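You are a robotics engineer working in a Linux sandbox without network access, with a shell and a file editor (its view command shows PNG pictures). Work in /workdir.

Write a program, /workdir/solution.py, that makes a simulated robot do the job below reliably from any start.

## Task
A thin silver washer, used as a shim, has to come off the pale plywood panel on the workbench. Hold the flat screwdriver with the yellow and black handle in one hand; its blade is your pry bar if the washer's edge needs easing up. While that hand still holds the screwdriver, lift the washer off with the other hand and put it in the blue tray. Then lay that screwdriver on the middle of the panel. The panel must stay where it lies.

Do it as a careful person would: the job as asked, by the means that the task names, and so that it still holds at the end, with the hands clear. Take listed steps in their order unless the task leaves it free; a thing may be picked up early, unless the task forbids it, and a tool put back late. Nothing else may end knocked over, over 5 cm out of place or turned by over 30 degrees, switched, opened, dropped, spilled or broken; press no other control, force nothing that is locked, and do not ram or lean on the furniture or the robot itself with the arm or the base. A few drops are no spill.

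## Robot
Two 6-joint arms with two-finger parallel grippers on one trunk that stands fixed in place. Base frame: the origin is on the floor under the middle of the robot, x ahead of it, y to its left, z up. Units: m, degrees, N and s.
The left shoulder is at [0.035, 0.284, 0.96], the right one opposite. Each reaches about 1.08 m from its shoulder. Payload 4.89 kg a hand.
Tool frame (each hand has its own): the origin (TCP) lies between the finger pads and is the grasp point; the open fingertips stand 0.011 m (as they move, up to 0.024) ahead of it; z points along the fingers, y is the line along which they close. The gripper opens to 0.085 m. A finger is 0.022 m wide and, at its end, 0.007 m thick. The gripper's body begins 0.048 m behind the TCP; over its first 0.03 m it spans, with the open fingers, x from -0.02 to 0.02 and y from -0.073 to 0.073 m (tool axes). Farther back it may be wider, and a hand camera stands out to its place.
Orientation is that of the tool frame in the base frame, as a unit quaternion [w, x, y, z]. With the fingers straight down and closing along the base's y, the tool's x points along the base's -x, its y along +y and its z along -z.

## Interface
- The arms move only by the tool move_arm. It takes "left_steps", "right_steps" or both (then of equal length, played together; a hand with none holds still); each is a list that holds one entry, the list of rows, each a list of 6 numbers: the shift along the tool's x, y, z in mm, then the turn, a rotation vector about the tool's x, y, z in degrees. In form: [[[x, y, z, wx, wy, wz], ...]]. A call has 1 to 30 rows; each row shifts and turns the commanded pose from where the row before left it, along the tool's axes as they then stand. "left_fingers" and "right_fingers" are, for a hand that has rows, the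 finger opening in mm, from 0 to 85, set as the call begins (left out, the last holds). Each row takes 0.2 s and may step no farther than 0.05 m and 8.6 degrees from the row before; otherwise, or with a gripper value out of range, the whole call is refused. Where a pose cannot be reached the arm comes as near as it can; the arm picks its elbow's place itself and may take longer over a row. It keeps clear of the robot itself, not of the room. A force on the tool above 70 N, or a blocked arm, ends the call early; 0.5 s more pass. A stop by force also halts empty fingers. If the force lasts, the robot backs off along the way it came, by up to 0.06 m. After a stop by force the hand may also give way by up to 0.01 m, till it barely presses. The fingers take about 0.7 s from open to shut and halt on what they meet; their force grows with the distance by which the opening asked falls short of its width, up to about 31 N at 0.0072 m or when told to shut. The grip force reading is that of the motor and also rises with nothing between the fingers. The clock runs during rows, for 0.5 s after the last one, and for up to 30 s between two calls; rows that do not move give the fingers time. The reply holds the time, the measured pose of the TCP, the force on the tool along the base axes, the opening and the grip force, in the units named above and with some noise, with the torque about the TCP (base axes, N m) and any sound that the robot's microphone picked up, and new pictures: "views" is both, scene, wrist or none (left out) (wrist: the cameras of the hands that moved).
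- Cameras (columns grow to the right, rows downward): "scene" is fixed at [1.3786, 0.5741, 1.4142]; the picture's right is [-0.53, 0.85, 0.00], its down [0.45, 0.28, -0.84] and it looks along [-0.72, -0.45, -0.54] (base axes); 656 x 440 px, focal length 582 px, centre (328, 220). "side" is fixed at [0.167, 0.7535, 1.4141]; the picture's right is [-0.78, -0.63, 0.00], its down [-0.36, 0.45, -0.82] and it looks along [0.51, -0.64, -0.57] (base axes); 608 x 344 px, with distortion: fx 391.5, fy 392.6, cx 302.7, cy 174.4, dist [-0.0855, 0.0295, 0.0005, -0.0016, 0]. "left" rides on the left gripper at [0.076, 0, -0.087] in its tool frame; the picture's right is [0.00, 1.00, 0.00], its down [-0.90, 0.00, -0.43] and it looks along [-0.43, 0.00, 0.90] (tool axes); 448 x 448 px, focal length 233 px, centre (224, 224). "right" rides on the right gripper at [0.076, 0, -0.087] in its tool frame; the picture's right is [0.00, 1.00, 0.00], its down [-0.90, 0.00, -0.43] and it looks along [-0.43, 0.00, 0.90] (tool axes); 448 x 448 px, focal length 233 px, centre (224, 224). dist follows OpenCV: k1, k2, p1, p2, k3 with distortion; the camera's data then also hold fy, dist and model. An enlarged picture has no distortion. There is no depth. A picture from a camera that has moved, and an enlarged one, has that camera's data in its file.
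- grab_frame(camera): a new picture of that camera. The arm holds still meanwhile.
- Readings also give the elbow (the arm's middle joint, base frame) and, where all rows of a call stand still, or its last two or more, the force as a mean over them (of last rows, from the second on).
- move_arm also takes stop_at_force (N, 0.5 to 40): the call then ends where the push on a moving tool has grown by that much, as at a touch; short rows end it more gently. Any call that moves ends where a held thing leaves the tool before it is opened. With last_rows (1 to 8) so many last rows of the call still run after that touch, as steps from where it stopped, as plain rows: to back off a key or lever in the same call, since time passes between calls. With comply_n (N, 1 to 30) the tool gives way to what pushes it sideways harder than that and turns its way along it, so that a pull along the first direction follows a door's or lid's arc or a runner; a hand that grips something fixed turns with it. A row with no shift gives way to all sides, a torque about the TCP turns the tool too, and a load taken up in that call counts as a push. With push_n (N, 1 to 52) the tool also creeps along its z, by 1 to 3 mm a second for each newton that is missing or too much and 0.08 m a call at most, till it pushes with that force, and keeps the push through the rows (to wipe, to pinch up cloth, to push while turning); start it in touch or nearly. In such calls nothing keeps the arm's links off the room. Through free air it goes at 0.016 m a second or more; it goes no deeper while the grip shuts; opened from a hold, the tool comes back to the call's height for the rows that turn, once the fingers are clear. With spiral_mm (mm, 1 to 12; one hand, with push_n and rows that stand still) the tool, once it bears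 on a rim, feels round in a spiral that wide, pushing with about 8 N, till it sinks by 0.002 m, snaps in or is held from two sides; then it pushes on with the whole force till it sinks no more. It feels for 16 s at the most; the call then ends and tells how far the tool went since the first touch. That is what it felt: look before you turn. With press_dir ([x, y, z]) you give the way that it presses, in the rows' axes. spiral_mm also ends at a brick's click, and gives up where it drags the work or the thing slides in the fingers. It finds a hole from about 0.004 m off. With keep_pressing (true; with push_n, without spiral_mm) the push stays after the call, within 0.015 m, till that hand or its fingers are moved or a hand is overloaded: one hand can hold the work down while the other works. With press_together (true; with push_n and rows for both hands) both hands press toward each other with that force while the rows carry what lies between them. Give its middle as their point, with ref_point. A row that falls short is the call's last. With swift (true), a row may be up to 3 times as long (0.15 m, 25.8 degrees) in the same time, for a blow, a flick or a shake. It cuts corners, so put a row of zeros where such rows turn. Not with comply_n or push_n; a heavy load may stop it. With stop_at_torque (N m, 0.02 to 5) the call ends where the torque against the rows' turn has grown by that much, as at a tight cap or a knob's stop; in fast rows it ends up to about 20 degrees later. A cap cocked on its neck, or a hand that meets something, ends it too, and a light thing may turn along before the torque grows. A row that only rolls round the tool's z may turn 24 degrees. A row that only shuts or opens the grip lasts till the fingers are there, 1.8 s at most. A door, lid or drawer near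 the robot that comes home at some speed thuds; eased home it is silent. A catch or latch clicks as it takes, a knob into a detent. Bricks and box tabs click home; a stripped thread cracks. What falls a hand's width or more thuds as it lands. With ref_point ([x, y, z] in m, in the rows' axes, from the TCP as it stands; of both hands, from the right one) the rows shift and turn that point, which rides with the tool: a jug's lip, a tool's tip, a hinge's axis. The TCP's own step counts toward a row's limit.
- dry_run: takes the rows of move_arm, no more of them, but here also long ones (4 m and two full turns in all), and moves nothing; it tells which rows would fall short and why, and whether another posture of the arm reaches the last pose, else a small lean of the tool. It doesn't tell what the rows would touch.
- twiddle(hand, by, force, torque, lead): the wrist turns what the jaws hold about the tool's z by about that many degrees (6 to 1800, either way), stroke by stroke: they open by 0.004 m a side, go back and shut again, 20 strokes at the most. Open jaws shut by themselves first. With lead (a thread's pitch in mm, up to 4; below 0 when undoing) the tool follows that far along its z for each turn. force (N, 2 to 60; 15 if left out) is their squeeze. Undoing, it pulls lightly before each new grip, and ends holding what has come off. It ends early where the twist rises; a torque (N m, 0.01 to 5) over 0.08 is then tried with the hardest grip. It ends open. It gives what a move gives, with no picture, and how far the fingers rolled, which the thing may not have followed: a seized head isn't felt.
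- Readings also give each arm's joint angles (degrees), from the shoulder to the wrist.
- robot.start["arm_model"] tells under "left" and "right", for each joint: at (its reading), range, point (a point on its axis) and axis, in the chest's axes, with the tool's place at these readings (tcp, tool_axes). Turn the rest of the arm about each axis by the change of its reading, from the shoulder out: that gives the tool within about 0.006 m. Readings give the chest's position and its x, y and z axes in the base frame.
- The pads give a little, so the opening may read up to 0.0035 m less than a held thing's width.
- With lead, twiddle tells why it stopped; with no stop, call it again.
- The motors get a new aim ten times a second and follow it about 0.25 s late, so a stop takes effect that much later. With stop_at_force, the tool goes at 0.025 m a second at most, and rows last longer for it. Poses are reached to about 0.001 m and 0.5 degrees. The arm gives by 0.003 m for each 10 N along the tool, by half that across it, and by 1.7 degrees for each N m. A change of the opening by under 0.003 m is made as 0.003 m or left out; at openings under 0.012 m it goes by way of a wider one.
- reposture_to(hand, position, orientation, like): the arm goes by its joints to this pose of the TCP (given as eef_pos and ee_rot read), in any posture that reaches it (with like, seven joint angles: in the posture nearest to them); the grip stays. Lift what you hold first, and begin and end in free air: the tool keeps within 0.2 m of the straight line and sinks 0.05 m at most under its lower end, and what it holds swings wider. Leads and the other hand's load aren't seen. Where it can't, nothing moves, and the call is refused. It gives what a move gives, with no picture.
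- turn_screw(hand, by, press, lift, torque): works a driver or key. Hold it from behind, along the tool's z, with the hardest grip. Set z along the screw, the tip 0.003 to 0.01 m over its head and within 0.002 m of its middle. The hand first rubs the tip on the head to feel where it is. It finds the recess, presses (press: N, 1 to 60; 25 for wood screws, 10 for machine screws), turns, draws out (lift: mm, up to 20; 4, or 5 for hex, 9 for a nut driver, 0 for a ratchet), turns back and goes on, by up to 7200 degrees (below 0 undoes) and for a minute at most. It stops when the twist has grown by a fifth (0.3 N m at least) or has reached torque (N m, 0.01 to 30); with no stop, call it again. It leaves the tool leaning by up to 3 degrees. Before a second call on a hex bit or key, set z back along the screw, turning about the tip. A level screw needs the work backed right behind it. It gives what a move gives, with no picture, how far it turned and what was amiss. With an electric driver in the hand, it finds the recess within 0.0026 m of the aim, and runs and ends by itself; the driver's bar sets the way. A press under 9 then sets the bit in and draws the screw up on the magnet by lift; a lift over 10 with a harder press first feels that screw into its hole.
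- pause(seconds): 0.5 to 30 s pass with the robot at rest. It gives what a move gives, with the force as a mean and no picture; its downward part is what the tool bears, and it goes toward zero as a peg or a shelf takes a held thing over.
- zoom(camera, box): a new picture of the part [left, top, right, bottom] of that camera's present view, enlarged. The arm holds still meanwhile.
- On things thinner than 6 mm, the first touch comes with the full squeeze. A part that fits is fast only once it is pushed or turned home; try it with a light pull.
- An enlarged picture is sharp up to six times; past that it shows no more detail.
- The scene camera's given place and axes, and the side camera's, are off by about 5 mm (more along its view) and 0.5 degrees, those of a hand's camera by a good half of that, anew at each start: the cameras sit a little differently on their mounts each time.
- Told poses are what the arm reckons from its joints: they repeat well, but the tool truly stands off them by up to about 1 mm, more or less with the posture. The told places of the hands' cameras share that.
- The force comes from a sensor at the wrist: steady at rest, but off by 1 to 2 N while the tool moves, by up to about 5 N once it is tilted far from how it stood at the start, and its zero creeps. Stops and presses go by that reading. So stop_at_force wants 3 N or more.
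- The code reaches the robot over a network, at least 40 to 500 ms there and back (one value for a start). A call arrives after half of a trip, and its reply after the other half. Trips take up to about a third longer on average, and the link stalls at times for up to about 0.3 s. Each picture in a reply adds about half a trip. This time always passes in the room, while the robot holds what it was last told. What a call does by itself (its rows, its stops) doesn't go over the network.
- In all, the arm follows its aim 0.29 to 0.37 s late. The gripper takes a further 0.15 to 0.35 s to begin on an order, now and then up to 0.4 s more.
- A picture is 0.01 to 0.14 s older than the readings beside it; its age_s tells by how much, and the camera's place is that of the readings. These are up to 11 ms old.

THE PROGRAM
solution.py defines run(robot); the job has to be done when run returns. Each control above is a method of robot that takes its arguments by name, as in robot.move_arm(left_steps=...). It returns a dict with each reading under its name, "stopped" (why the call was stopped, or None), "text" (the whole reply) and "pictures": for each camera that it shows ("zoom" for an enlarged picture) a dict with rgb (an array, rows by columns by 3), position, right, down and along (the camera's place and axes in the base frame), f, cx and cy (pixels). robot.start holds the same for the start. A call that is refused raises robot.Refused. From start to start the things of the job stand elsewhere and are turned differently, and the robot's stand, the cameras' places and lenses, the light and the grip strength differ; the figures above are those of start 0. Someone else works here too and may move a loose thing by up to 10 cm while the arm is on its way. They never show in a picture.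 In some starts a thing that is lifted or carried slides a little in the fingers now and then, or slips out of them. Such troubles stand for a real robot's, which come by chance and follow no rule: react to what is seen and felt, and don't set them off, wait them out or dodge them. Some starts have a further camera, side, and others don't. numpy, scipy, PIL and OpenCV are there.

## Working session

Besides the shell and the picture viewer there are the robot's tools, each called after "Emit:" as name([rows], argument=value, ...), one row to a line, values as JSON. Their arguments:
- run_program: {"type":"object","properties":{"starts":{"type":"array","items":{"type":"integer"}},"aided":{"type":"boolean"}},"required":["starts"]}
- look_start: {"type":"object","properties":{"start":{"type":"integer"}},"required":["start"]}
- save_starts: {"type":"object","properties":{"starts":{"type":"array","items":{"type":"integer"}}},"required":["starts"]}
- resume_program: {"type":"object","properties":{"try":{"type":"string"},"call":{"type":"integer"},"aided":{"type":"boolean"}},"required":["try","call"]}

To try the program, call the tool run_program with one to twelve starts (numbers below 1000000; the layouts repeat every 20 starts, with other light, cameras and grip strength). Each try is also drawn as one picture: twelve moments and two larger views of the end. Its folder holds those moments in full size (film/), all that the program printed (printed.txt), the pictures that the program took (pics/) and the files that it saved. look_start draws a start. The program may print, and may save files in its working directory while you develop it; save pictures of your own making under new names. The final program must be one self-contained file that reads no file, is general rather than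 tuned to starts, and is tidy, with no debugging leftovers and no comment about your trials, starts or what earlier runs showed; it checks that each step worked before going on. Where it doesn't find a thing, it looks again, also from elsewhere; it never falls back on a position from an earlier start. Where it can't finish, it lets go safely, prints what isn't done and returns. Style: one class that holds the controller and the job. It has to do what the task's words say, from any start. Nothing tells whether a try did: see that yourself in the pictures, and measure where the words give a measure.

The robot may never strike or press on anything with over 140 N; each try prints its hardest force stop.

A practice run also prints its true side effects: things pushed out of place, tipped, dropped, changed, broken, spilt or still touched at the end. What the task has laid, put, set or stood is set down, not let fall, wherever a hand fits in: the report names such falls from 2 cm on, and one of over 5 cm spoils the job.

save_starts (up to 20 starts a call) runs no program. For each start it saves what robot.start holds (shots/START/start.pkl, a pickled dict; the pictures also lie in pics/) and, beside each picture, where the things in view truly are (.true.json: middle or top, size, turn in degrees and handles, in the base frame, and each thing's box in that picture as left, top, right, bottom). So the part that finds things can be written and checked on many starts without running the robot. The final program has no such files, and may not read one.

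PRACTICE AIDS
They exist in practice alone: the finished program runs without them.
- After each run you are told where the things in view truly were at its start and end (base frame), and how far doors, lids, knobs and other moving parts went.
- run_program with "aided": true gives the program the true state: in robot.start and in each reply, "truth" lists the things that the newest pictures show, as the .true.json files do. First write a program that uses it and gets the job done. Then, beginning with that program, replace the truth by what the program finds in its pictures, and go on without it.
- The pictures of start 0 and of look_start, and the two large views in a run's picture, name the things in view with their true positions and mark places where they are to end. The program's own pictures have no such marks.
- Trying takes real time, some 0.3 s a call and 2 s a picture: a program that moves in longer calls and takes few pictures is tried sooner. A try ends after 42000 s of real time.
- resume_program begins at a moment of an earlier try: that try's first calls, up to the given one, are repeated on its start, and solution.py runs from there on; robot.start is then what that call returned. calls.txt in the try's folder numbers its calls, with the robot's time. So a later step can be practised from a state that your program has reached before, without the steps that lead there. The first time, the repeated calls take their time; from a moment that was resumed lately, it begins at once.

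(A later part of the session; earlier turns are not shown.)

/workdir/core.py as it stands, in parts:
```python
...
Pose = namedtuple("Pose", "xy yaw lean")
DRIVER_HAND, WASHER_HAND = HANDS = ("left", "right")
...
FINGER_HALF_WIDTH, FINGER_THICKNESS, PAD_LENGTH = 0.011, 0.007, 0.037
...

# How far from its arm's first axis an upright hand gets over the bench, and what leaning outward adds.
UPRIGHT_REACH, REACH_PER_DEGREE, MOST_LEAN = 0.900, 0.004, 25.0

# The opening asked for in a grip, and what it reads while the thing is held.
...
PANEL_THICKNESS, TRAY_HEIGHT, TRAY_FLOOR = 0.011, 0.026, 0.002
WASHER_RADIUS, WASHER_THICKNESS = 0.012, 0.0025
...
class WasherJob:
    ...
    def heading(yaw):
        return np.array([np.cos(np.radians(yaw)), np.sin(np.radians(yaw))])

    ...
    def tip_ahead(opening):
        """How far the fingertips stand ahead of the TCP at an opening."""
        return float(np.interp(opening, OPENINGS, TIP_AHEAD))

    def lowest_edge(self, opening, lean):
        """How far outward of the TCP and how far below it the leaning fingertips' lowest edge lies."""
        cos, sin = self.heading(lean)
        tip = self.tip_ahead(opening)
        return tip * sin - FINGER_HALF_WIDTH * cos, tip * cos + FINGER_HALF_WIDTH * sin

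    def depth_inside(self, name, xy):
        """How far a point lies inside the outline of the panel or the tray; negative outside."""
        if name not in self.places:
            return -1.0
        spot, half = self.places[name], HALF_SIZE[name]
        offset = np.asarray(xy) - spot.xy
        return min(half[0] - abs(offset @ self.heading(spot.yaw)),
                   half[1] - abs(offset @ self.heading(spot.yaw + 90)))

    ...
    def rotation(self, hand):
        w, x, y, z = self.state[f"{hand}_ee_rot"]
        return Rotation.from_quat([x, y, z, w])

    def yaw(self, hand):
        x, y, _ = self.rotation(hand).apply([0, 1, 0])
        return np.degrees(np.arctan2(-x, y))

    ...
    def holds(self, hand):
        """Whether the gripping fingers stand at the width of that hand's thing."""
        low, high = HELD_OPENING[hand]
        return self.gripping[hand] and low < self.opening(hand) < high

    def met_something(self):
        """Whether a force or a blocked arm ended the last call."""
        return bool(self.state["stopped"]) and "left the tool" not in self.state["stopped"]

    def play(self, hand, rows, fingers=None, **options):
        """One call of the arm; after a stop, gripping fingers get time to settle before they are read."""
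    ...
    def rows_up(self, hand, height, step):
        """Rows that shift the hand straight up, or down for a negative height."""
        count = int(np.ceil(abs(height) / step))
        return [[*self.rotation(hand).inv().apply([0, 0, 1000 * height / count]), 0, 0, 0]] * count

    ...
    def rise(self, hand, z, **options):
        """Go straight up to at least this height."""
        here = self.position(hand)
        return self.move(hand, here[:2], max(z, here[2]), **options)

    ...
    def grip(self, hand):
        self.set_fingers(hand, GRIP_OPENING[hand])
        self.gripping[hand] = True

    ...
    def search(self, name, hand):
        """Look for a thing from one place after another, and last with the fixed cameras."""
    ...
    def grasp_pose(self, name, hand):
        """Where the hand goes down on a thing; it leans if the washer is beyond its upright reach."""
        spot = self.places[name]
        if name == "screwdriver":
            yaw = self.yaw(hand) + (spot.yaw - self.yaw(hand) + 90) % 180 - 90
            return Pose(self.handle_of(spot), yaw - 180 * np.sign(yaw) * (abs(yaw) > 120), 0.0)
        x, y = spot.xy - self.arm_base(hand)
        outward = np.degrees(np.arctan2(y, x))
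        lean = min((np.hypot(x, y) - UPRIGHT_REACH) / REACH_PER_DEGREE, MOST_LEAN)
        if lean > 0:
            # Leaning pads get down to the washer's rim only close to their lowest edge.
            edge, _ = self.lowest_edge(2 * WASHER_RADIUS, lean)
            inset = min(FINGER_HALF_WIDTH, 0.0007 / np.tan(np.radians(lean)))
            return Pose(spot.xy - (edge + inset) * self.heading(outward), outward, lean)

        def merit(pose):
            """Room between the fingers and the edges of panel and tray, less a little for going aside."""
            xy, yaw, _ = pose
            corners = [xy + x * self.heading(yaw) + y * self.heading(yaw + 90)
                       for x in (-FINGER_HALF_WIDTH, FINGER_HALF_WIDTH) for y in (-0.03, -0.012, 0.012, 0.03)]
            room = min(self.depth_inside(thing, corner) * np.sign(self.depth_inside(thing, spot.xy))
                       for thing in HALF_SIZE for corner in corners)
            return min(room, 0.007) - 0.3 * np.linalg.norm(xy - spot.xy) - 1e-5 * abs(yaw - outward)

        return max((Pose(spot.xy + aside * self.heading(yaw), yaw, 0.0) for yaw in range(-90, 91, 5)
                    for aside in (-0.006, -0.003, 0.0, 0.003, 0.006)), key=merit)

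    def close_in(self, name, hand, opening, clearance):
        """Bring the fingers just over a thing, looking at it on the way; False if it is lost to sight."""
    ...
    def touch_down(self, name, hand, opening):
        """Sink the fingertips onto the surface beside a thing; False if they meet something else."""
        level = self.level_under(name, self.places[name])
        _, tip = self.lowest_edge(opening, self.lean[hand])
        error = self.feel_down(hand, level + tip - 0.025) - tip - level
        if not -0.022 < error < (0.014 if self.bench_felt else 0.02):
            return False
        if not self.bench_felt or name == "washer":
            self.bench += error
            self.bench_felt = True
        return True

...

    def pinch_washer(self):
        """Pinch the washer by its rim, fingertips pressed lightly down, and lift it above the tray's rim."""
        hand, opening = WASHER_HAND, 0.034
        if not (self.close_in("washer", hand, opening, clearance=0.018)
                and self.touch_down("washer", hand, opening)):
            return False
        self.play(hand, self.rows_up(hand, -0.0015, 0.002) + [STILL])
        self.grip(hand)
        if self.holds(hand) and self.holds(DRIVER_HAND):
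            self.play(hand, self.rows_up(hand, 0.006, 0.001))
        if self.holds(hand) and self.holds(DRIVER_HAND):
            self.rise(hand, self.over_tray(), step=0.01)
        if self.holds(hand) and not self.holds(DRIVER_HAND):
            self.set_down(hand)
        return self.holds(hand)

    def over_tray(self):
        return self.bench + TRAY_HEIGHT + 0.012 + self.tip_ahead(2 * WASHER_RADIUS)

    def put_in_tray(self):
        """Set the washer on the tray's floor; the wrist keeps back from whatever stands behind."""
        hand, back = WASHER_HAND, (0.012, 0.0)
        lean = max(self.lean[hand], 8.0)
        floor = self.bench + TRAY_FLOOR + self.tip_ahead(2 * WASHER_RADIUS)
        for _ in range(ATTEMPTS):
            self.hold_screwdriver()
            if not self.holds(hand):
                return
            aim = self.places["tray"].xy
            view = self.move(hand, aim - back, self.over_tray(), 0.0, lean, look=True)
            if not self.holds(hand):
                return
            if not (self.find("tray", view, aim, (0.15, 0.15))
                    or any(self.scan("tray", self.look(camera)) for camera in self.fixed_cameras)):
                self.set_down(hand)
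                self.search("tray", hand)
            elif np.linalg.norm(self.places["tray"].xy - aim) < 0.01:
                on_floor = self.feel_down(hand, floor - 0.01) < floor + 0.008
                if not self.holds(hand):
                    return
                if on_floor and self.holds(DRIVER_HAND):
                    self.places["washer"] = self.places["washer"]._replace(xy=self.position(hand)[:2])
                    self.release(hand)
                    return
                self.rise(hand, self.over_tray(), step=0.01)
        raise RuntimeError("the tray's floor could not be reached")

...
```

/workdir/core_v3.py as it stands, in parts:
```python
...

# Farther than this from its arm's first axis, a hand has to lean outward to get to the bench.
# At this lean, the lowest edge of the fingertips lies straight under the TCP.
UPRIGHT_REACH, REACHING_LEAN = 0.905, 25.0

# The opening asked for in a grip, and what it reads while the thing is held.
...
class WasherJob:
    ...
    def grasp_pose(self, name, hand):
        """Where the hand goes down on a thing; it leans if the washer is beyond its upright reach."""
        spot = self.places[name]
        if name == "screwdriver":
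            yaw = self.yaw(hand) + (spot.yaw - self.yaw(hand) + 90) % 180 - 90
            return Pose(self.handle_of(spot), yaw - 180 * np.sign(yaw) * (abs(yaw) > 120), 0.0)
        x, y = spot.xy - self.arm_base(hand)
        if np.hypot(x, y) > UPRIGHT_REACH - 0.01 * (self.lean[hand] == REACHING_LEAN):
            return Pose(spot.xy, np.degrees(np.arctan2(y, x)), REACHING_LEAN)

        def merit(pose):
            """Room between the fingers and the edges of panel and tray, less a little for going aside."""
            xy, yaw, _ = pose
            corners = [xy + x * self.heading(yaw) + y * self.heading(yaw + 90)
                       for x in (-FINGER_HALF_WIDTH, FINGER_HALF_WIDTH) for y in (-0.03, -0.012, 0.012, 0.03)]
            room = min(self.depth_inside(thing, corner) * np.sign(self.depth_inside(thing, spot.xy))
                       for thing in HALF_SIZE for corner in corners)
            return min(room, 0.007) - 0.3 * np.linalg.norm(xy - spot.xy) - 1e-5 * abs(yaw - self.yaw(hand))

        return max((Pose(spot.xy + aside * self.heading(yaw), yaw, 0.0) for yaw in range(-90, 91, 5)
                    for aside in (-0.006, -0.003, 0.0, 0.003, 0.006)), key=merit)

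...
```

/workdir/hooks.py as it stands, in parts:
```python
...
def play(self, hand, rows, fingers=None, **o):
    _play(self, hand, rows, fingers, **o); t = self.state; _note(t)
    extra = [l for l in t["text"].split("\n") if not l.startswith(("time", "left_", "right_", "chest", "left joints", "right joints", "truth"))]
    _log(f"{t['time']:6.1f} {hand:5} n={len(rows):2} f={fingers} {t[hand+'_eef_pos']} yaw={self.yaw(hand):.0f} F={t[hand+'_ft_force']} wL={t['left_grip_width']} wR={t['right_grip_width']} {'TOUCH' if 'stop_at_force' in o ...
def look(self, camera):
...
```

```bash
cd /workdir && python3 - <<'EOF'
import glob, re, numpy as np, collections
tot = collections.Counter()
for d in sorted(glob.glob('runs/01[678]_start*')):
    try: res = open(d + '/res.txt').read().strip().split('\n')
    except: continue
    xy = [np.array(eval(re.search(r'\[[^\]]*\]', l).group(0))[:2]) for l in open(d + '/log.txt') if 'TOUCH' in l]
    for i, r in enumerate(res):
        tot[r.split()[0]] += 1
        if i + 1 < len(xy) and np.linalg.norm(xy[i + 1] - xy[i]) > 0.025: print(d[5:], i, ((xy[i + 1] - xy[i]) * 1000).round(0), r[:100])
print(tot)
EOF
tail -2 runs/018_start141/res.txt; tail -9 runs/018_start141/log.txt | cut -c1-150
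```

```text
016_start181 0 [-79.  49.] F_lean10press3 closeFAIL w=0.0188 z=0.0009 g=2.2 F=8.6
016_start201 0 [58. 18.] C_press5 closeFAIL w=0.0207 z=0.0006 g=0.1 F=12.0
016_start221 0 [ 67. -14.] E_twostage closeFAIL w=0.0203 z=0.0009 g=0.0 F=5.0
017_start121 0 [49. 68.] L_lean10 closeFAIL w=0.0216 z=0.0007 g=1.1 F=4.3 213.0 58.9 58.4 0.35 -0.16
017_start161 0 [ 41. -43.] M_lean5 closeFAIL w=0.0215 z=0.0008 g=0.8 F=4.5 209.3 25.5 -54.8 -0.07 -0.01
018_start141 6 [-32. -17.] P_lean22_in0 liftFAIL w=0.0237 z=0.0014 g=18.1 F=4.5 148.9 -0.6 0.6 -0.11 0.12
018_start141 19 [-28. -17.] Q_lean22_in-1 liftFAIL w=0.0237 z=0.0013 g=17.6 F=4.1 151.6 0.3 0.8 0.11 0.16
018_start41 0 [-36.  32.] I_open40 closeFAIL w=0.0211 z=0.0015 g=0.0 F=4.1 216.4 -26.0 42.6 0.02 0.11
018_start61 0 [-23.  93.] R_lean25_in0 closeFAIL w=0.0215 z=0.0016 g=1.4 F=5.3 194.9 2.5 96.0 0.10 -0.16
018_start81 0 [41. 42.] Q_lean22_in-1 closeFAIL w=0.0216 z=0.0015 g=0.7 F=0.8 213.4 51.6 33.3 0.18 -0.16
Counter({'I_open40': 150, 'F_lean10press3': 102, 'A_base': 102, 'B_lean5': 102, 'E_twostage': 102, 'C_press5': 101, 'D_light28': 101, 'J_23_20': 82, 'L_lean10': 81, 'M_lean5': 81, 'N_lean20': 81, 'G_press05': 81, 'P_lean22_in0': 70, 'Q_lean22_in-1': 70, 'O_open44': 69, 'R_lean25_in0': 69, 'S_lean16_in0': 69})
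P_lean22_in0 OK w=0.0231 z=0.0012 g=18.8 F=3.0 163.9 -0.2 -0.5 -0.01 0.06
Q_lean22_in-1 closeFAIL w=0.0171 z=0.0016 g=0.0 F=4.7 148.1 0.3 0.2 0.30 -0.13
 373.0 right n= 9 f=None [0.7814, -0.2673, 0.7854] yaw=6 F=[1.6, -0.6, 0.7] wL=0.0852 wR=0.0399 TOUCH stopped in row 6 (right hand): the force on the 
 375.0 right n= 3 f=0.021 [0.7814, -0.2682, 0.7866] yaw=6 F=[1.0, -0.2, 3.0] wL=0.0852 wR=0.0231   
 376.2 right n= 2 f=None [0.7817, -0.2675, 0.7922] yaw=6 F=[1.4, -0.6, 0.2] wL=0.0852 wR=0.0231   
 377.4 right n= 2 f=None [0.7817, -0.2672, 0.7869] yaw=6 F=[1.5, -0.3, 2.1] wL=0.0852 wR=0.0231   
 379.5 right n= 5 f=0.034 [0.7815, -0.2678, 0.7922] yaw=6 F=[1.3, -0.2, -0.3] wL=0.0852 wR=0.0345   
 381.3 right n= 5 f=0.04 [0.7823, -0.2674, 0.792] yaw=22 F=[0.9, -0.2, 0.5] wL=0.0852 wR=0.0405   
 383.3 right n= 9 f=None [0.7819, -0.2675, 0.7852] yaw=22 F=[0.1, -0.9, 2.7] wL=0.0852 wR=0.0405 TOUCH stopped in row 7 (right hand): the force on the
 385.3 right n= 3 f=0.021 [0.7824, -0.2682, 0.7868] yaw=22 F=[1.1, -1.1, 4.7] wL=0.0852 wR=0.0171   
 387.9 right n= 5 f=0.034 [0.7823, -0.268, 0.7909] yaw=22 F=[1.7, -0.2, 0.1] wL=0.0852 wR=0.0345   
```

```bash
cd /workdir && python3 - <<'EOF'
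s = open('core.py').read()
def rep(a, b):
    global s
    assert s.count(a) == 1, (s.count(a), a)
    s = s.replace(a, b)
rep('''# How far from its arm's first axis an upright hand gets over the bench, and what leaning outward adds.
UPRIGHT_REACH, REACH_PER_DEGREE, MOST_LEAN = 0.900, 0.004, 25.0
''', '''# Farther than this from its arm's first axis, a hand has to lean outward to get to the bench.
# At this lean, the lowest edge of the fingertips lies straight under the TCP.
UPRIGHT_REACH, REACHING_LEAN = 0.905, 24.0
''')
i, j = s.index("    def lowest_edge("), s.index("    def depth_inside(")
s = s[:i] + '''    def tip_below(self, opening, lean):
        """How far the lowest edge of the fingertips lies below the TCP."""
        return self.heading(lean) @ (self.tip_ahead(opening), FINGER_HALF_WIDTH)

''' + s[j:]
i, j = s.index("        lean = min((np.hypot(x, y) - UPRIGHT_REACH)"), s.index("\n        def merit(")
s = s[:i] + '''        if np.hypot(x, y) > UPRIGHT_REACH - 0.01 * (self.lean[hand] == REACHING_LEAN):
            return Pose(spot.xy, outward, REACHING_LEAN)
''' + s[j:]
rep("_, tip = self.lowest_edge(opening, self.lean[hand])", "tip = self.tip_below(opening, self.lean[hand])")
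i, j = s.index("    def pinch_washer("), s.index("    def over_tray(")
s = s[:i] + '''    def pinch_washer(self):
        """Pinch the washer by its rim and lift it; closing fingertips reach farther and so hug the panel."""
        hand, opening = WASHER_HAND, 0.042
        if not (self.close_in("washer", hand, opening, clearance=0.018)
                and self.touch_down("washer", hand, opening)):
            return False
        self.grip(hand)
        if self.met_something() or not all(map(self.holds, HANDS)):
            return False
        self.play(hand, self.rows_up(hand, 0.008, 0.002), stop_at_force=15)
        if self.met_something() or not all(map(self.holds, HANDS)):
            return False
        self.rise(hand, self.over_tray(), step=0.01)
        return self.holds(hand)

''' + s[j:]
rep("floor = self.bench + TRAY_FLOOR + self.tip_ahead(2 * WASHER_RADIUS)", "floor = self.bench + TRAY_FLOOR + self.tip_below(2 * WASHER_RADIUS, lean)")
rep("for y in (-0.03, -0.012, 0.012, 0.03)]", "for y in (-0.03, -0.012, 0.012, 0.03)]")
open('core.py', 'w').write(s)
h = open('hooks.py').read()
h = h.replace("yaw={self.yaw(hand):.0f} F=", "yaw={self.yaw(hand):.0f} roll={np.degrees(self.rotation(hand).apply([0, 1, 0])[2]):.2f} lean={self.lean[hand]:.0f} F=")
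open('hooks.py', 'w').write(h)
EOF
cat > brief.py <<'EOF'
import sys, glob, re
for d in sorted(glob.glob(sys.argv[1]), key=lambda x: int(x.split('start')[1])):
    L = open(d + '/log.txt').read().split('\n'); out = []
    for i, l in enumerate(L):
        if 'f=0.021 ' in l:
            fit = [x for x in L[:i] if 'fit washer' in x][-1]
            err = re.search(r'err (\[[^\]]*\])', fit)
            out.append(f"{re.search(r'roll=(\S+)', L[i-1]).group(1)}/L{re.search(r'lean=(\S+)', l).group(1)}/{re.search(r'wR=(\S+)', l).group(1)[4:]}>{re.search(r'wR=(\S+)', L[i+1]).group(1)[4:]}" + (err.group(1) if err else ''))
    print(d.split('_')[1], ' '.join(out))
EOF
(cat core.py hooks.py; echo; echo "UPRIGHT_REACH = 0.5") > solution.py; python3 -m py_compile solution.py brief.py
```

```text
(no output)
```

Emit:
run_program(starts=[1,41,61,81,161,7], aided=true)

```text
start 1: the program ran to its end; ended at 278 s after 119 calls; force stops 0; side effects: none; picture: runs/019_start1/film.png
truly, at the start (base frame, m): flat screwdriver middle [0.76, 0.482, 0.765], turned -14.0 degrees; washer middle [0.863, -0.201, 0.762], turned -138.0 degrees; parts tray middle [0.814, -0.366, 0.763], turned 161.0 degrees; plywood back blank middle [0.81, -0.015, 0.755], turned 0.0 degrees; spray bottle trigger middle [0.923, -0.35, 0.975], turned to -0.0 degrees (shut 0.0, open 20.0); spray bottle middle [0.96, -0.35, 0.885], turned 0.0 degrees
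truly, at the end (base frame, m): flat screwdriver middle [0.804, -0.018, 0.771], turned -93.0 degrees; washer middle [0.797, -0.363, 0.755], turned -152.0 degrees; parts tray middle [0.814, -0.366, 0.763], turned 161.0 degrees; plywood back blank middle [0.81, -0.015, 0.755], turned 0.0 degrees; spray bottle trigger middle [0.923, -0.35, 0.975], turned to -0.0 degrees (shut 0.0, open 20.0); castor middle [0.961, 0.272, 0.776], turned 80.0 degrees; spares drawer middle [0.835, 0.09, 0.625], slid to 0.0 (shut 0.0, open 0.36); third swivel hood of the base middle [0.987, 0.278, 0.776], turned to -0.0 degrees (shut 0.0, open 360.0); third twin wheel of the base middle [1.006, 0.282, 0.776], turned to 0.0 degrees (shut 0.0, open 360.0); castor middle [1.081, 0.258, 0.776], turned 100.0 degrees; fourth swivel hood of the base middle [1.103, 0.274, 0.776], turned to -0.0 degrees (shut 0.0, open 360.0); spray bottle middle [0.96, -0.35, 0.885], turned 0.0 degrees; long screw middle [0.953, 0.398, 0.759], turned 27.0 degrees; fourth twin wheel of the base middle [1.12, 0.284, 0.776], turned to 0.0 degrees (shut 0.0, open 360.0); long screw middle [0.997, 0.398, 0.759], turned 74.0 degrees
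truly, parts that move: spray bottle trigger turns from 0 (shut) to 20 (open) degrees: -0 at the start, -0 to -0 on the way, -0 at the end; tool drawer slides from 0 (shut) to 360 (open) mm: 0 at the start, 0 to 0 on the way, 0 at the end; third swivel hood of the base turns from 0 (shut) to 360 (open) degrees: -0 at the start, -0 to -0 on the way, -0 at the end; third twin wheel of the base turns from 0 (shut) to 360 (open) degrees: 0 at the start, 0 to 0 on the way, 0 at the end; spares drawer slides from 0 (shut) to 360 (open) mm: 0 at the start, 0 to 0 on the way, 0 at the end; fourth swivel hood of the base turns from 0 (shut) to 360 (open) degrees: -0 at the start, -0 to -0 on the way, -0 at the end; fourth twin wheel of the base turns from 0 (shut) to 360 (open) degrees: 0 at the start, 0 to 0 on the way, 0 at the end
Done: find the things
Done: pick up the screwdriver
Done: put the washer in the tray
Done: lay the screwdriver on the middle of the panel
lost 5 2 pinches 8 picks 3

start 41: the program ran to its end; ended at 95 s after 37 calls; force stops 0; side effects: none; picture: runs/019_start41/film.png
truly, at the start (base frame, m): flat screwdriver middle [0.76, 0.482, 0.765], turned -14.0 degrees; washer middle [0.863, -0.201, 0.762], turned -138.0 degrees; parts tray middle [0.814, -0.366, 0.763], turned 161.0 degrees; plywood back blank middle [0.81, -0.015, 0.755], turned 0.0 degrees; spray bottle trigger middle [0.923, -0.35, 0.975], turned to -0.0 degrees (shut 0.0, open 20.0); spray bottle middle [0.96, -0.35, 0.885], turned 0.0 degrees
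truly, at the end (base frame, m): flat screwdriver middle [0.808, -0.026, 0.776], turned -90.0 degrees; washer middle [0.799, -0.368, 0.755], turned -153.0 degrees; parts tray middle [0.814, -0.366, 0.763], turned 161.0 degrees; plywood back blank middle [0.81, -0.015, 0.755], turned 0.0 degrees; spray bottle trigger middle [0.923, -0.35, 0.975], turned to -0.0 degrees (shut 0.0, open 20.0); castor middle [0.961, 0.272, 0.776], turned 80.0 degrees; spares drawer middle [0.835, 0.09, 0.625], slid to 0.0 (shut 0.0, open 0.36); third swivel hood of the base middle [0.987, 0.278, 0.776], turned to -0.0 degrees (shut 0.0, open 360.0); third twin wheel of the base middle [1.006, 0.282, 0.776], turned to 0.0 degrees (shut 0.0, open 360.0); castor middle [1.081, 0.258, 0.776], turned 100.0 degrees; fourth swivel hood of the base middle [1.103, 0.274, 0.776], turned to -0.0 degrees (shut 0.0, open 360.0); spray bottle middle [0.96, -0.35, 0.885], turned 0.0 degrees; fourth twin wheel of the base middle [1.12, 0.284, 0.776], turned to 0.0 degrees (shut 0.0, open 360.0); long screw middle [0.953, 0.398, 0.759], turned 27.0 degrees; long screw middle [0.997, 0.398, 0.759], turned 74.0 degrees
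truly, parts that move: spray bottle trigger turns from 0 (shut) to 20 (open) degrees: -0 at the start, -0 to -0 on the way, -0 at the end; tool drawer slides from 0 (shut) to 360 (open) mm: 0 at the start, 0 to 0 on the way, 0 at the end; third swivel hood of the base turns from 0 (shut) to 360 (open) degrees: -0 at the start, -0 to -0 on the way, -0 at the end; third twin wheel of the base turns from 0 (shut) to 360 (open) degrees: 0 at the start, 0 to 0 on the way, 0 at the end; spares drawer slides from 0 (shut) to 360 (open) mm: 0 at the start, 0 to 0 on the way, 0 at the end; fourth swivel hood of the base turns from 0 (shut) to 360 (open) degrees: -0 at the start, -0 to -0 on the way, -0 at the end; fourth twin wheel of the base turns from 0 (shut) to 360 (open) degrees: 0 at the start, 0 to 0 on the way, 0 at the end
Done: find the things
Done: pick up the screwdriver
Done: put the washer in the tray
Done: lay the screwdriver on the middle of the panel
lost 0 0 pinches 1 picks 1

start 61: the program ran to its end; ended at 116 s after 41 calls; force stops 0; side effects: none; picture: runs/019_start61/film.png
truly, at the start (base frame, m): flat screwdriver middle [0.76, 0.482, 0.765], turned -14.0 degrees; washer middle [0.863, -0.201, 0.762], turned -138.0 degrees; parts tray middle [0.814, -0.366, 0.763], turned 161.0 degrees; plywood back blank middle [0.81, -0.015, 0.755], turned 0.0 degrees; spray bottle trigger middle [0.923, -0.35, 0.975], turned to -0.0 degrees (shut 0.0, open 20.0)
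truly, at the end (base frame, m): flat screwdriver middle [0.809, -0.022, 0.776], turned -90.0 degrees; washer middle [0.799, -0.362, 0.755], turned -153.0 degrees; parts tray middle [0.814, -0.366, 0.763], turned 161.0 degrees; plywood back blank middle [0.81, -0.015, 0.755], turned 0.0 degrees; spray bottle trigger middle [0.923, -0.35, 0.975], turned to -0.0 degrees (shut 0.0, open 20.0); castor middle [0.961, 0.272, 0.776], turned 80.0 degrees; spares drawer middle [0.835, 0.09, 0.625], slid to 0.0 (shut 0.0, open 0.36); third swivel hood of the base middle [0.987, 0.278, 0.776], turned to -0.0 degrees (shut 0.0, open 360.0); third twin wheel of the base middle [1.006, 0.282, 0.776], turned to 0.0 degrees (shut 0.0, open 360.0); castor middle [1.081, 0.258, 0.776], turned 100.0 degrees; fourth swivel hood of the base middle [1.103, 0.274, 0.776], turned to -0.0 degrees (shut 0.0, open 360.0); spray bottle middle [0.96, -0.35, 0.885], turned 0.0 degrees; fourth twin wheel of the base middle [1.12, 0.284, 0.776], turned to 0.0 degrees (shut 0.0, open 360.0)
truly, parts that move: spray bottle trigger turns from 0 (shut) to 20 (open) degrees: -0 at the start, -0 to -0 on the way, -0 at the end; tool drawer slides from 0 (shut) to 360 (open) mm: 0 at the start, 0 to 0 on the way, 0 at the end; third swivel hood of the base turns from 0 (shut) to 360 (open) degrees: -0 at the start, -0 to -0 on the way, -0 at the end; third twin wheel of the base turns from 0 (shut) to 360 (open) degrees: 0 at the start, 0 to 0 on the way, 0 at the end; spares drawer slides from 0 (shut) to 360 (open) mm: 0 at the start, 0 to 0 on the way, 0 at the end; fourth swivel hood of the base turns from 0 (shut) to 360 (open) degrees: -0 at the start, -0 to -0 on the way, -0 at the end; fourth twin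 wheel of the base turns from 0 (shut) to 360 (open) degrees: 0 at the start, 0 to 0 on the way, 0 at the end
Done: find the things
Done: pick up the screwdriver
Done: put the washer in the tray
Done: lay the screwdriver on the middle of the panel
lost 0 0 pinches 1 picks 1

start 81: the program ran to its end; ended at 141 s after 61 calls; force stops 0; side effects: none; picture: runs/019_start81/film.png
truly, at the start (base frame, m): flat screwdriver middle [0.76, 0.482, 0.765], turned -14.0 degrees; washer middle [0.863, -0.201, 0.762], turned -138.0 degrees; parts tray middle [0.814, -0.366, 0.763], turned 161.0 degrees; plywood back blank middle [0.81, -0.015, 0.755], turned 0.0 degrees; spray bottle trigger middle [0.923, -0.35, 0.975], turned to -0.0 degrees (shut 0.0, open 20.0); spray bottle middle [0.96, -0.35, 0.885], turned 0.0 degrees
truly, at the end (base frame, m): flat screwdriver middle [0.806, -0.02, 0.776], turned -91.0 degrees; washer middle [0.799, -0.362, 0.755], turned -163.0 degrees; parts tray middle [0.814, -0.366, 0.763], turned 161.0 degrees; plywood back blank middle [0.81, -0.015, 0.755], turned 0.0 degrees; spray bottle trigger middle [0.923, -0.35, 0.975], turned to -0.0 degrees (shut 0.0, open 20.0); castor middle [0.961, 0.272, 0.776], turned 80.0 degrees; spares drawer middle [0.835, 0.09, 0.625], slid to 0.0 (shut 0.0, open 0.36); third swivel hood of the base middle [0.987, 0.278, 0.776], turned to -0.0 degrees (shut 0.0, open 360.0); third twin wheel of the base middle [1.006, 0.282, 0.776], turned to 0.0 degrees (shut 0.0, open 360.0); castor middle [1.081, 0.258, 0.776], turned 100.0 degrees; fourth swivel hood of the base middle [1.103, 0.274, 0.776], turned to -0.0 degrees (shut 0.0, open 360.0); spray bottle middle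 [0.96, -0.35, 0.885], turned 0.0 degrees; long screw middle [0.953, 0.398, 0.759], turned 27.0 degrees; fourth twin wheel of the base middle [1.12, 0.284, 0.776], turned to 0.0 degrees (shut 0.0, open 360.0); long screw middle [0.997, 0.398, 0.759], turned 74.0 degrees
truly, parts that move: spray bottle trigger turns from 0 (shut) to 20 (open) degrees: -0 at the start, -0 to -0 on the way, -0 at the end; tool drawer slides from 0 (shut) to 360 (open) mm: 0 at the start, 0 to 0 on the way, 0 at the end; third swivel hood of the base turns from 0 (shut) to 360 (open) degrees: -0 at the start, -0 to -0 on the way, -0 at the end; third twin wheel of the base turns from 0 (shut) to 360 (open) degrees: 0 at the start, 0 to 0 on the way, 0 at the end; spares drawer slides from 0 (shut) to 360 (open) mm: 0 at the start, 0 to 0 on the way, 0 at the end; fourth swivel hood of the base turns from 0 (shut) to 360 (open) degrees: -0 at the start, -0 to -0 on the way, -0 at the end; fourth twin wheel of the base turns from 0 (shut) to 360 (open) degrees: 0 at the start, 0 to 0 on the way, 0 at the end
Done: find the things
Done: pick up the screwdriver
Done: put the washer in the tray
Done: lay the screwdriver on the middle of the panel
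lost 2 0 pinches 3 picks 1

start 161: the program ran to its end; ended at 117 s after 50 calls; force stops 0; side effects: none; picture: runs/019_start161/film.png
truly, at the start (base frame, m): flat screwdriver middle [0.76, 0.482, 0.765], turned -14.0 degrees; washer middle [0.863, -0.201, 0.762], turned -138.0 degrees; parts tray middle [0.814, -0.366, 0.763], turned 161.0 degrees; plywood back blank middle [0.81, -0.015, 0.755], turned 0.0 degrees; spray bottle trigger middle [0.923, -0.35, 0.975], turned to -0.0 degrees (shut 0.0, open 20.0); spray bottle middle [0.96, -0.35, 0.885], turned 0.0 degrees
truly, at the end (base frame, m): flat screwdriver middle [0.81, -0.023, 0.776], turned -89.0 degrees; washer middle [0.801, -0.364, 0.755], turned -160.0 degrees; parts tray middle [0.814, -0.366, 0.763], turned 161.0 degrees; plywood back blank middle [0.81, -0.015, 0.755], turned 0.0 degrees; spray bottle trigger middle [0.923, -0.35, 0.975], turned to -0.0 degrees (shut 0.0, open 20.0); castor middle [0.961, 0.272, 0.776], turned 80.0 degrees; spares drawer middle [0.835, 0.09, 0.625], slid to 0.0 (shut 0.0, open 0.36); third swivel hood of the base middle [0.987, 0.278, 0.776], turned to -0.0 degrees (shut 0.0, open 360.0); third twin wheel of the base middle [1.006, 0.282, 0.776], turned to 0.0 degrees (shut 0.0, open 360.0); castor middle [1.081, 0.258, 0.776], turned 100.0 degrees; fourth swivel hood of the base middle [1.103, 0.274, 0.776], turned to -0.0 degrees (shut 0.0, open 360.0); spray bottle middle [0.96, -0.35, 0.885], turned 0.0 degrees; fourth twin wheel of the base middle [1.12, 0.284, 0.776], turned to 0.0 degrees (shut 0.0, open 360.0); long screw middle [0.953, 0.398, 0.759], turned 27.0 degrees; long screw middle [0.997, 0.398, 0.759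], turned 74.0 degrees
truly, parts that move: spray bottle trigger turns from 0 (shut) to 20 (open) degrees: -0 at the start, -0 to -0 on the way, -0 at the end; tool drawer slides from 0 (shut) to 360 (open) mm: 0 at the start, 0 to 0 on the way, 0 at the end; third swivel hood of the base turns from 0 (shut) to 360 (open) degrees: -0 at the start, -0 to -0 on the way, -0 at the end; third twin wheel of the base turns from 0 (shut) to 360 (open) degrees: 0 at the start, 0 to 0 on the way, 0 at the end; spares drawer slides from 0 (shut) to 360 (open) mm: 0 at the start, 0 to 0 on the way, 0 at the end; fourth swivel hood of the base turns from 0 (shut) to 360 (open) degrees: -0 at the start, -0 to -0 on the way, -0 at the end; fourth twin wheel of the base turns from 0 (shut) to 360 (open) degrees: 0 at the start, 0 to 0 on the way, 0 at the end
Done: find the things
Done: pick up the screwdriver
Done: put the washer in the tray
Done: lay the screwdriver on the middle of the panel
lost 1 0 pinches 2 picks 1

start 7: the program ran to its end; ended at 433 s after 192 calls; force stops 0; side effects: washer was dragged, not carried; picture: runs/019_start7/film.png
truly, at the start (base frame, m): flat screwdriver middle [0.739, 0.423, 0.765], turned 35.0 degrees; washer middle [0.852, -0.054, 0.762], turned 83.0 degrees; parts tray middle [0.78, -0.3, 0.763], turned 90.0 degrees; plywood back blank middle [0.81, 0.035, 0.755], turned 0.0 degrees; spray bottle trigger middle [0.923, -0.3, 0.975], turned to -0.0 degrees (shut 0.0, open 20.0)
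truly, at the end (base frame, m): flat screwdriver middle [0.779, 0.485, 0.765], turned -90.0 degrees; washer middle [0.896, -0.023, 0.762], turned 81.0 degrees; parts tray middle [0.78, -0.3, 0.763], turned 90.0 degrees; plywood back blank middle [0.81, 0.035, 0.755], turned 0.0 degrees; short screw middle [0.955, 0.53, 0.759], turned -50.0 degrees; long screw middle [0.964, 0.488, 0.759], turned 121.0 degrees; spray bottle trigger middle [0.923, -0.3, 0.975], turned to -0.0 degrees (shut 0.0, open 20.0); long screw middle [0.953, 0.448, 0.759], turned 27.0 degrees; parts tray middle [0.975, 0.49, 0.763], turned 90.0 degrees; short screw middle [0.989, 0.527, 0.759], turned -3.0 degrees; long screw middle [1.0, 0.494, 0.759], turned 168.0 degrees; spray bottle middle [0.96, -0.3, 0.885], turned 0.0 degrees; long screw middle [0.997, 0.448, 0.759], turned 74.0 degrees; castor middle [0.961, 0.322, 0.776], turned 80.0 degrees; third swivel hood of the base middle [0.987, 0.328, 0.776], turned to -0.0 degrees (shut 0.0, open 360.0); third twin wheel of the base middle [1.006, 0.332, 0.776], turned to 0.0 degrees (shut 0.0, open 360.0)
truly, parts that move: spray bottle trigger turns from 0 (shut) to 20 (open) degrees: -0 at the start, -0 to -0 on the way, -0 at the end; third swivel hood of the base turns from 0 (shut) to 360 (open) degrees: -0 at the start, -0 to -0 on the way, -0 at the end; third twin wheel of the base turns from 0 (shut) to 360 (open) degrees: 0 at the start, 0 to 0 on the way, 0 at the end; spares drawer slides from 0 (shut) to 360 (open) mm: 0 at the start, 0 to 0 on the way, 0 at the end; tool drawer slides from 0 (shut) to 360 (open) mm: 0 at the start, 0 to 0 on the way, 0 at the end
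Done: find the things
Done: pick up the screwdriver
Stopped: the washer could not be brought into the tray. Not done: put the washer in the tray; lay the screwdriver on the middle of the panel
lost 13 0 pinches 20 picks 1
```

```bash
cd /workdir; python3 brief.py 'runs/019_*'; grep -h "fit tray" runs/019_*/log.txt | grep "camz=0.8" | cut -c1-130
```

```text
start1 0.04/L24/09>47[-3.  -0.7] 0.03/L24/12>53[-1.5  0.1] -0.07/L24/39>09[-0.6 -0.2] 0.04/L24/76>17[-1.8 -0.7] -0.05/L24/12>53[-1.2  0.2] 0.03/L24/12>53[-1.4  0. ] -0.11/L24/8>24[-1.1 -0.3] 0.03/L24/39>39[-0.9 -0.2]
start7 0.02/L24/11>52[-3.  -1.7] -0.09/L24/09>48[-1.8 -0.9] 0.04/L24/31>09[-1.6 -0.3] 0.07/L24/09>48[-1.2 -1.3] -0.06/L24/09>52[-1.6 -0.3] -0.04/L24/16>52[-1.3 -0.8] -0.09/L24/11>52[-2.2  0. ] 0.14/L24/72>12[-2.   0.2] -0.04/L24/09>48[-2.3 -0.7] 0.04/L24/09>48[-2.3 -0.6] 0.10/L24/16>61[-1.7 -0.1] 0.03/L24/09>48[-1.8 -1.2] 0.01/L24/31>11[-1.4 -0.6] -0.01/L24/85>28[-1.8 -0.6] 0.05/L24/2>63[-1.3 -1.5] -0.01/L24/72>12[-1.7 -0.9] 0.20/L24/11>52[-0.9 -0.7] 0.16/L24/09>52[-1.4 -0.8] -0.03/L24/09>48[-1.  -0.3] -0.11/L24/31>11[-1.6 -0.2]
start41 -0.16/L24/39>39[ 0. -1.]
start61 -0.30/L24/42>42[-0.7 -0.3]
start81 0.02/L24/32>09[-1.  0.] 0.21/L24/36>12[-0.9  0.6] -0.01/L24/32>32[ 0.2 -0.2]
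start161 -0.04/L24/31>11[0.8 0.1] 0.20/L24/31>31[-0.3  0.1]
      fit tray camz=0.855 lev=0.7499 half=0.15 [ 0.8093 -0.3653] yaw=161.0 score=0.69 err [-4.7  0.7] dyaw 0.0 truth [0.814, -0.36
      fit tray camz=0.857 lev=0.7504 half=0.15 [ 0.8107 -0.3667] yaw=161.0 score=0.71 err [-3.3 -0.7] dyaw 0.0 truth [0.814, -0.36
      fit tray camz=0.853 lev=0.7504 half=0.15 [ 0.8107 -0.368 ] yaw=161.0 score=0.72 err [-3.3 -2. ] dyaw 0.0 truth [0.814, -0.36
      fit tray camz=0.862 lev=0.7502 half=0.15 [ 0.8107 -0.3667] yaw=160.0 score=0.71 err [-3.3 -0.7] dyaw -1.0 truth [0.814, -0.3
      fit tray camz=0.863 lev=0.7500 half=0.15 [ 0.8107 -0.3667] yaw=160.0 score=0.72 err [-3.3 -0.7] dyaw -1.0 truth [0.814, -0.3
```

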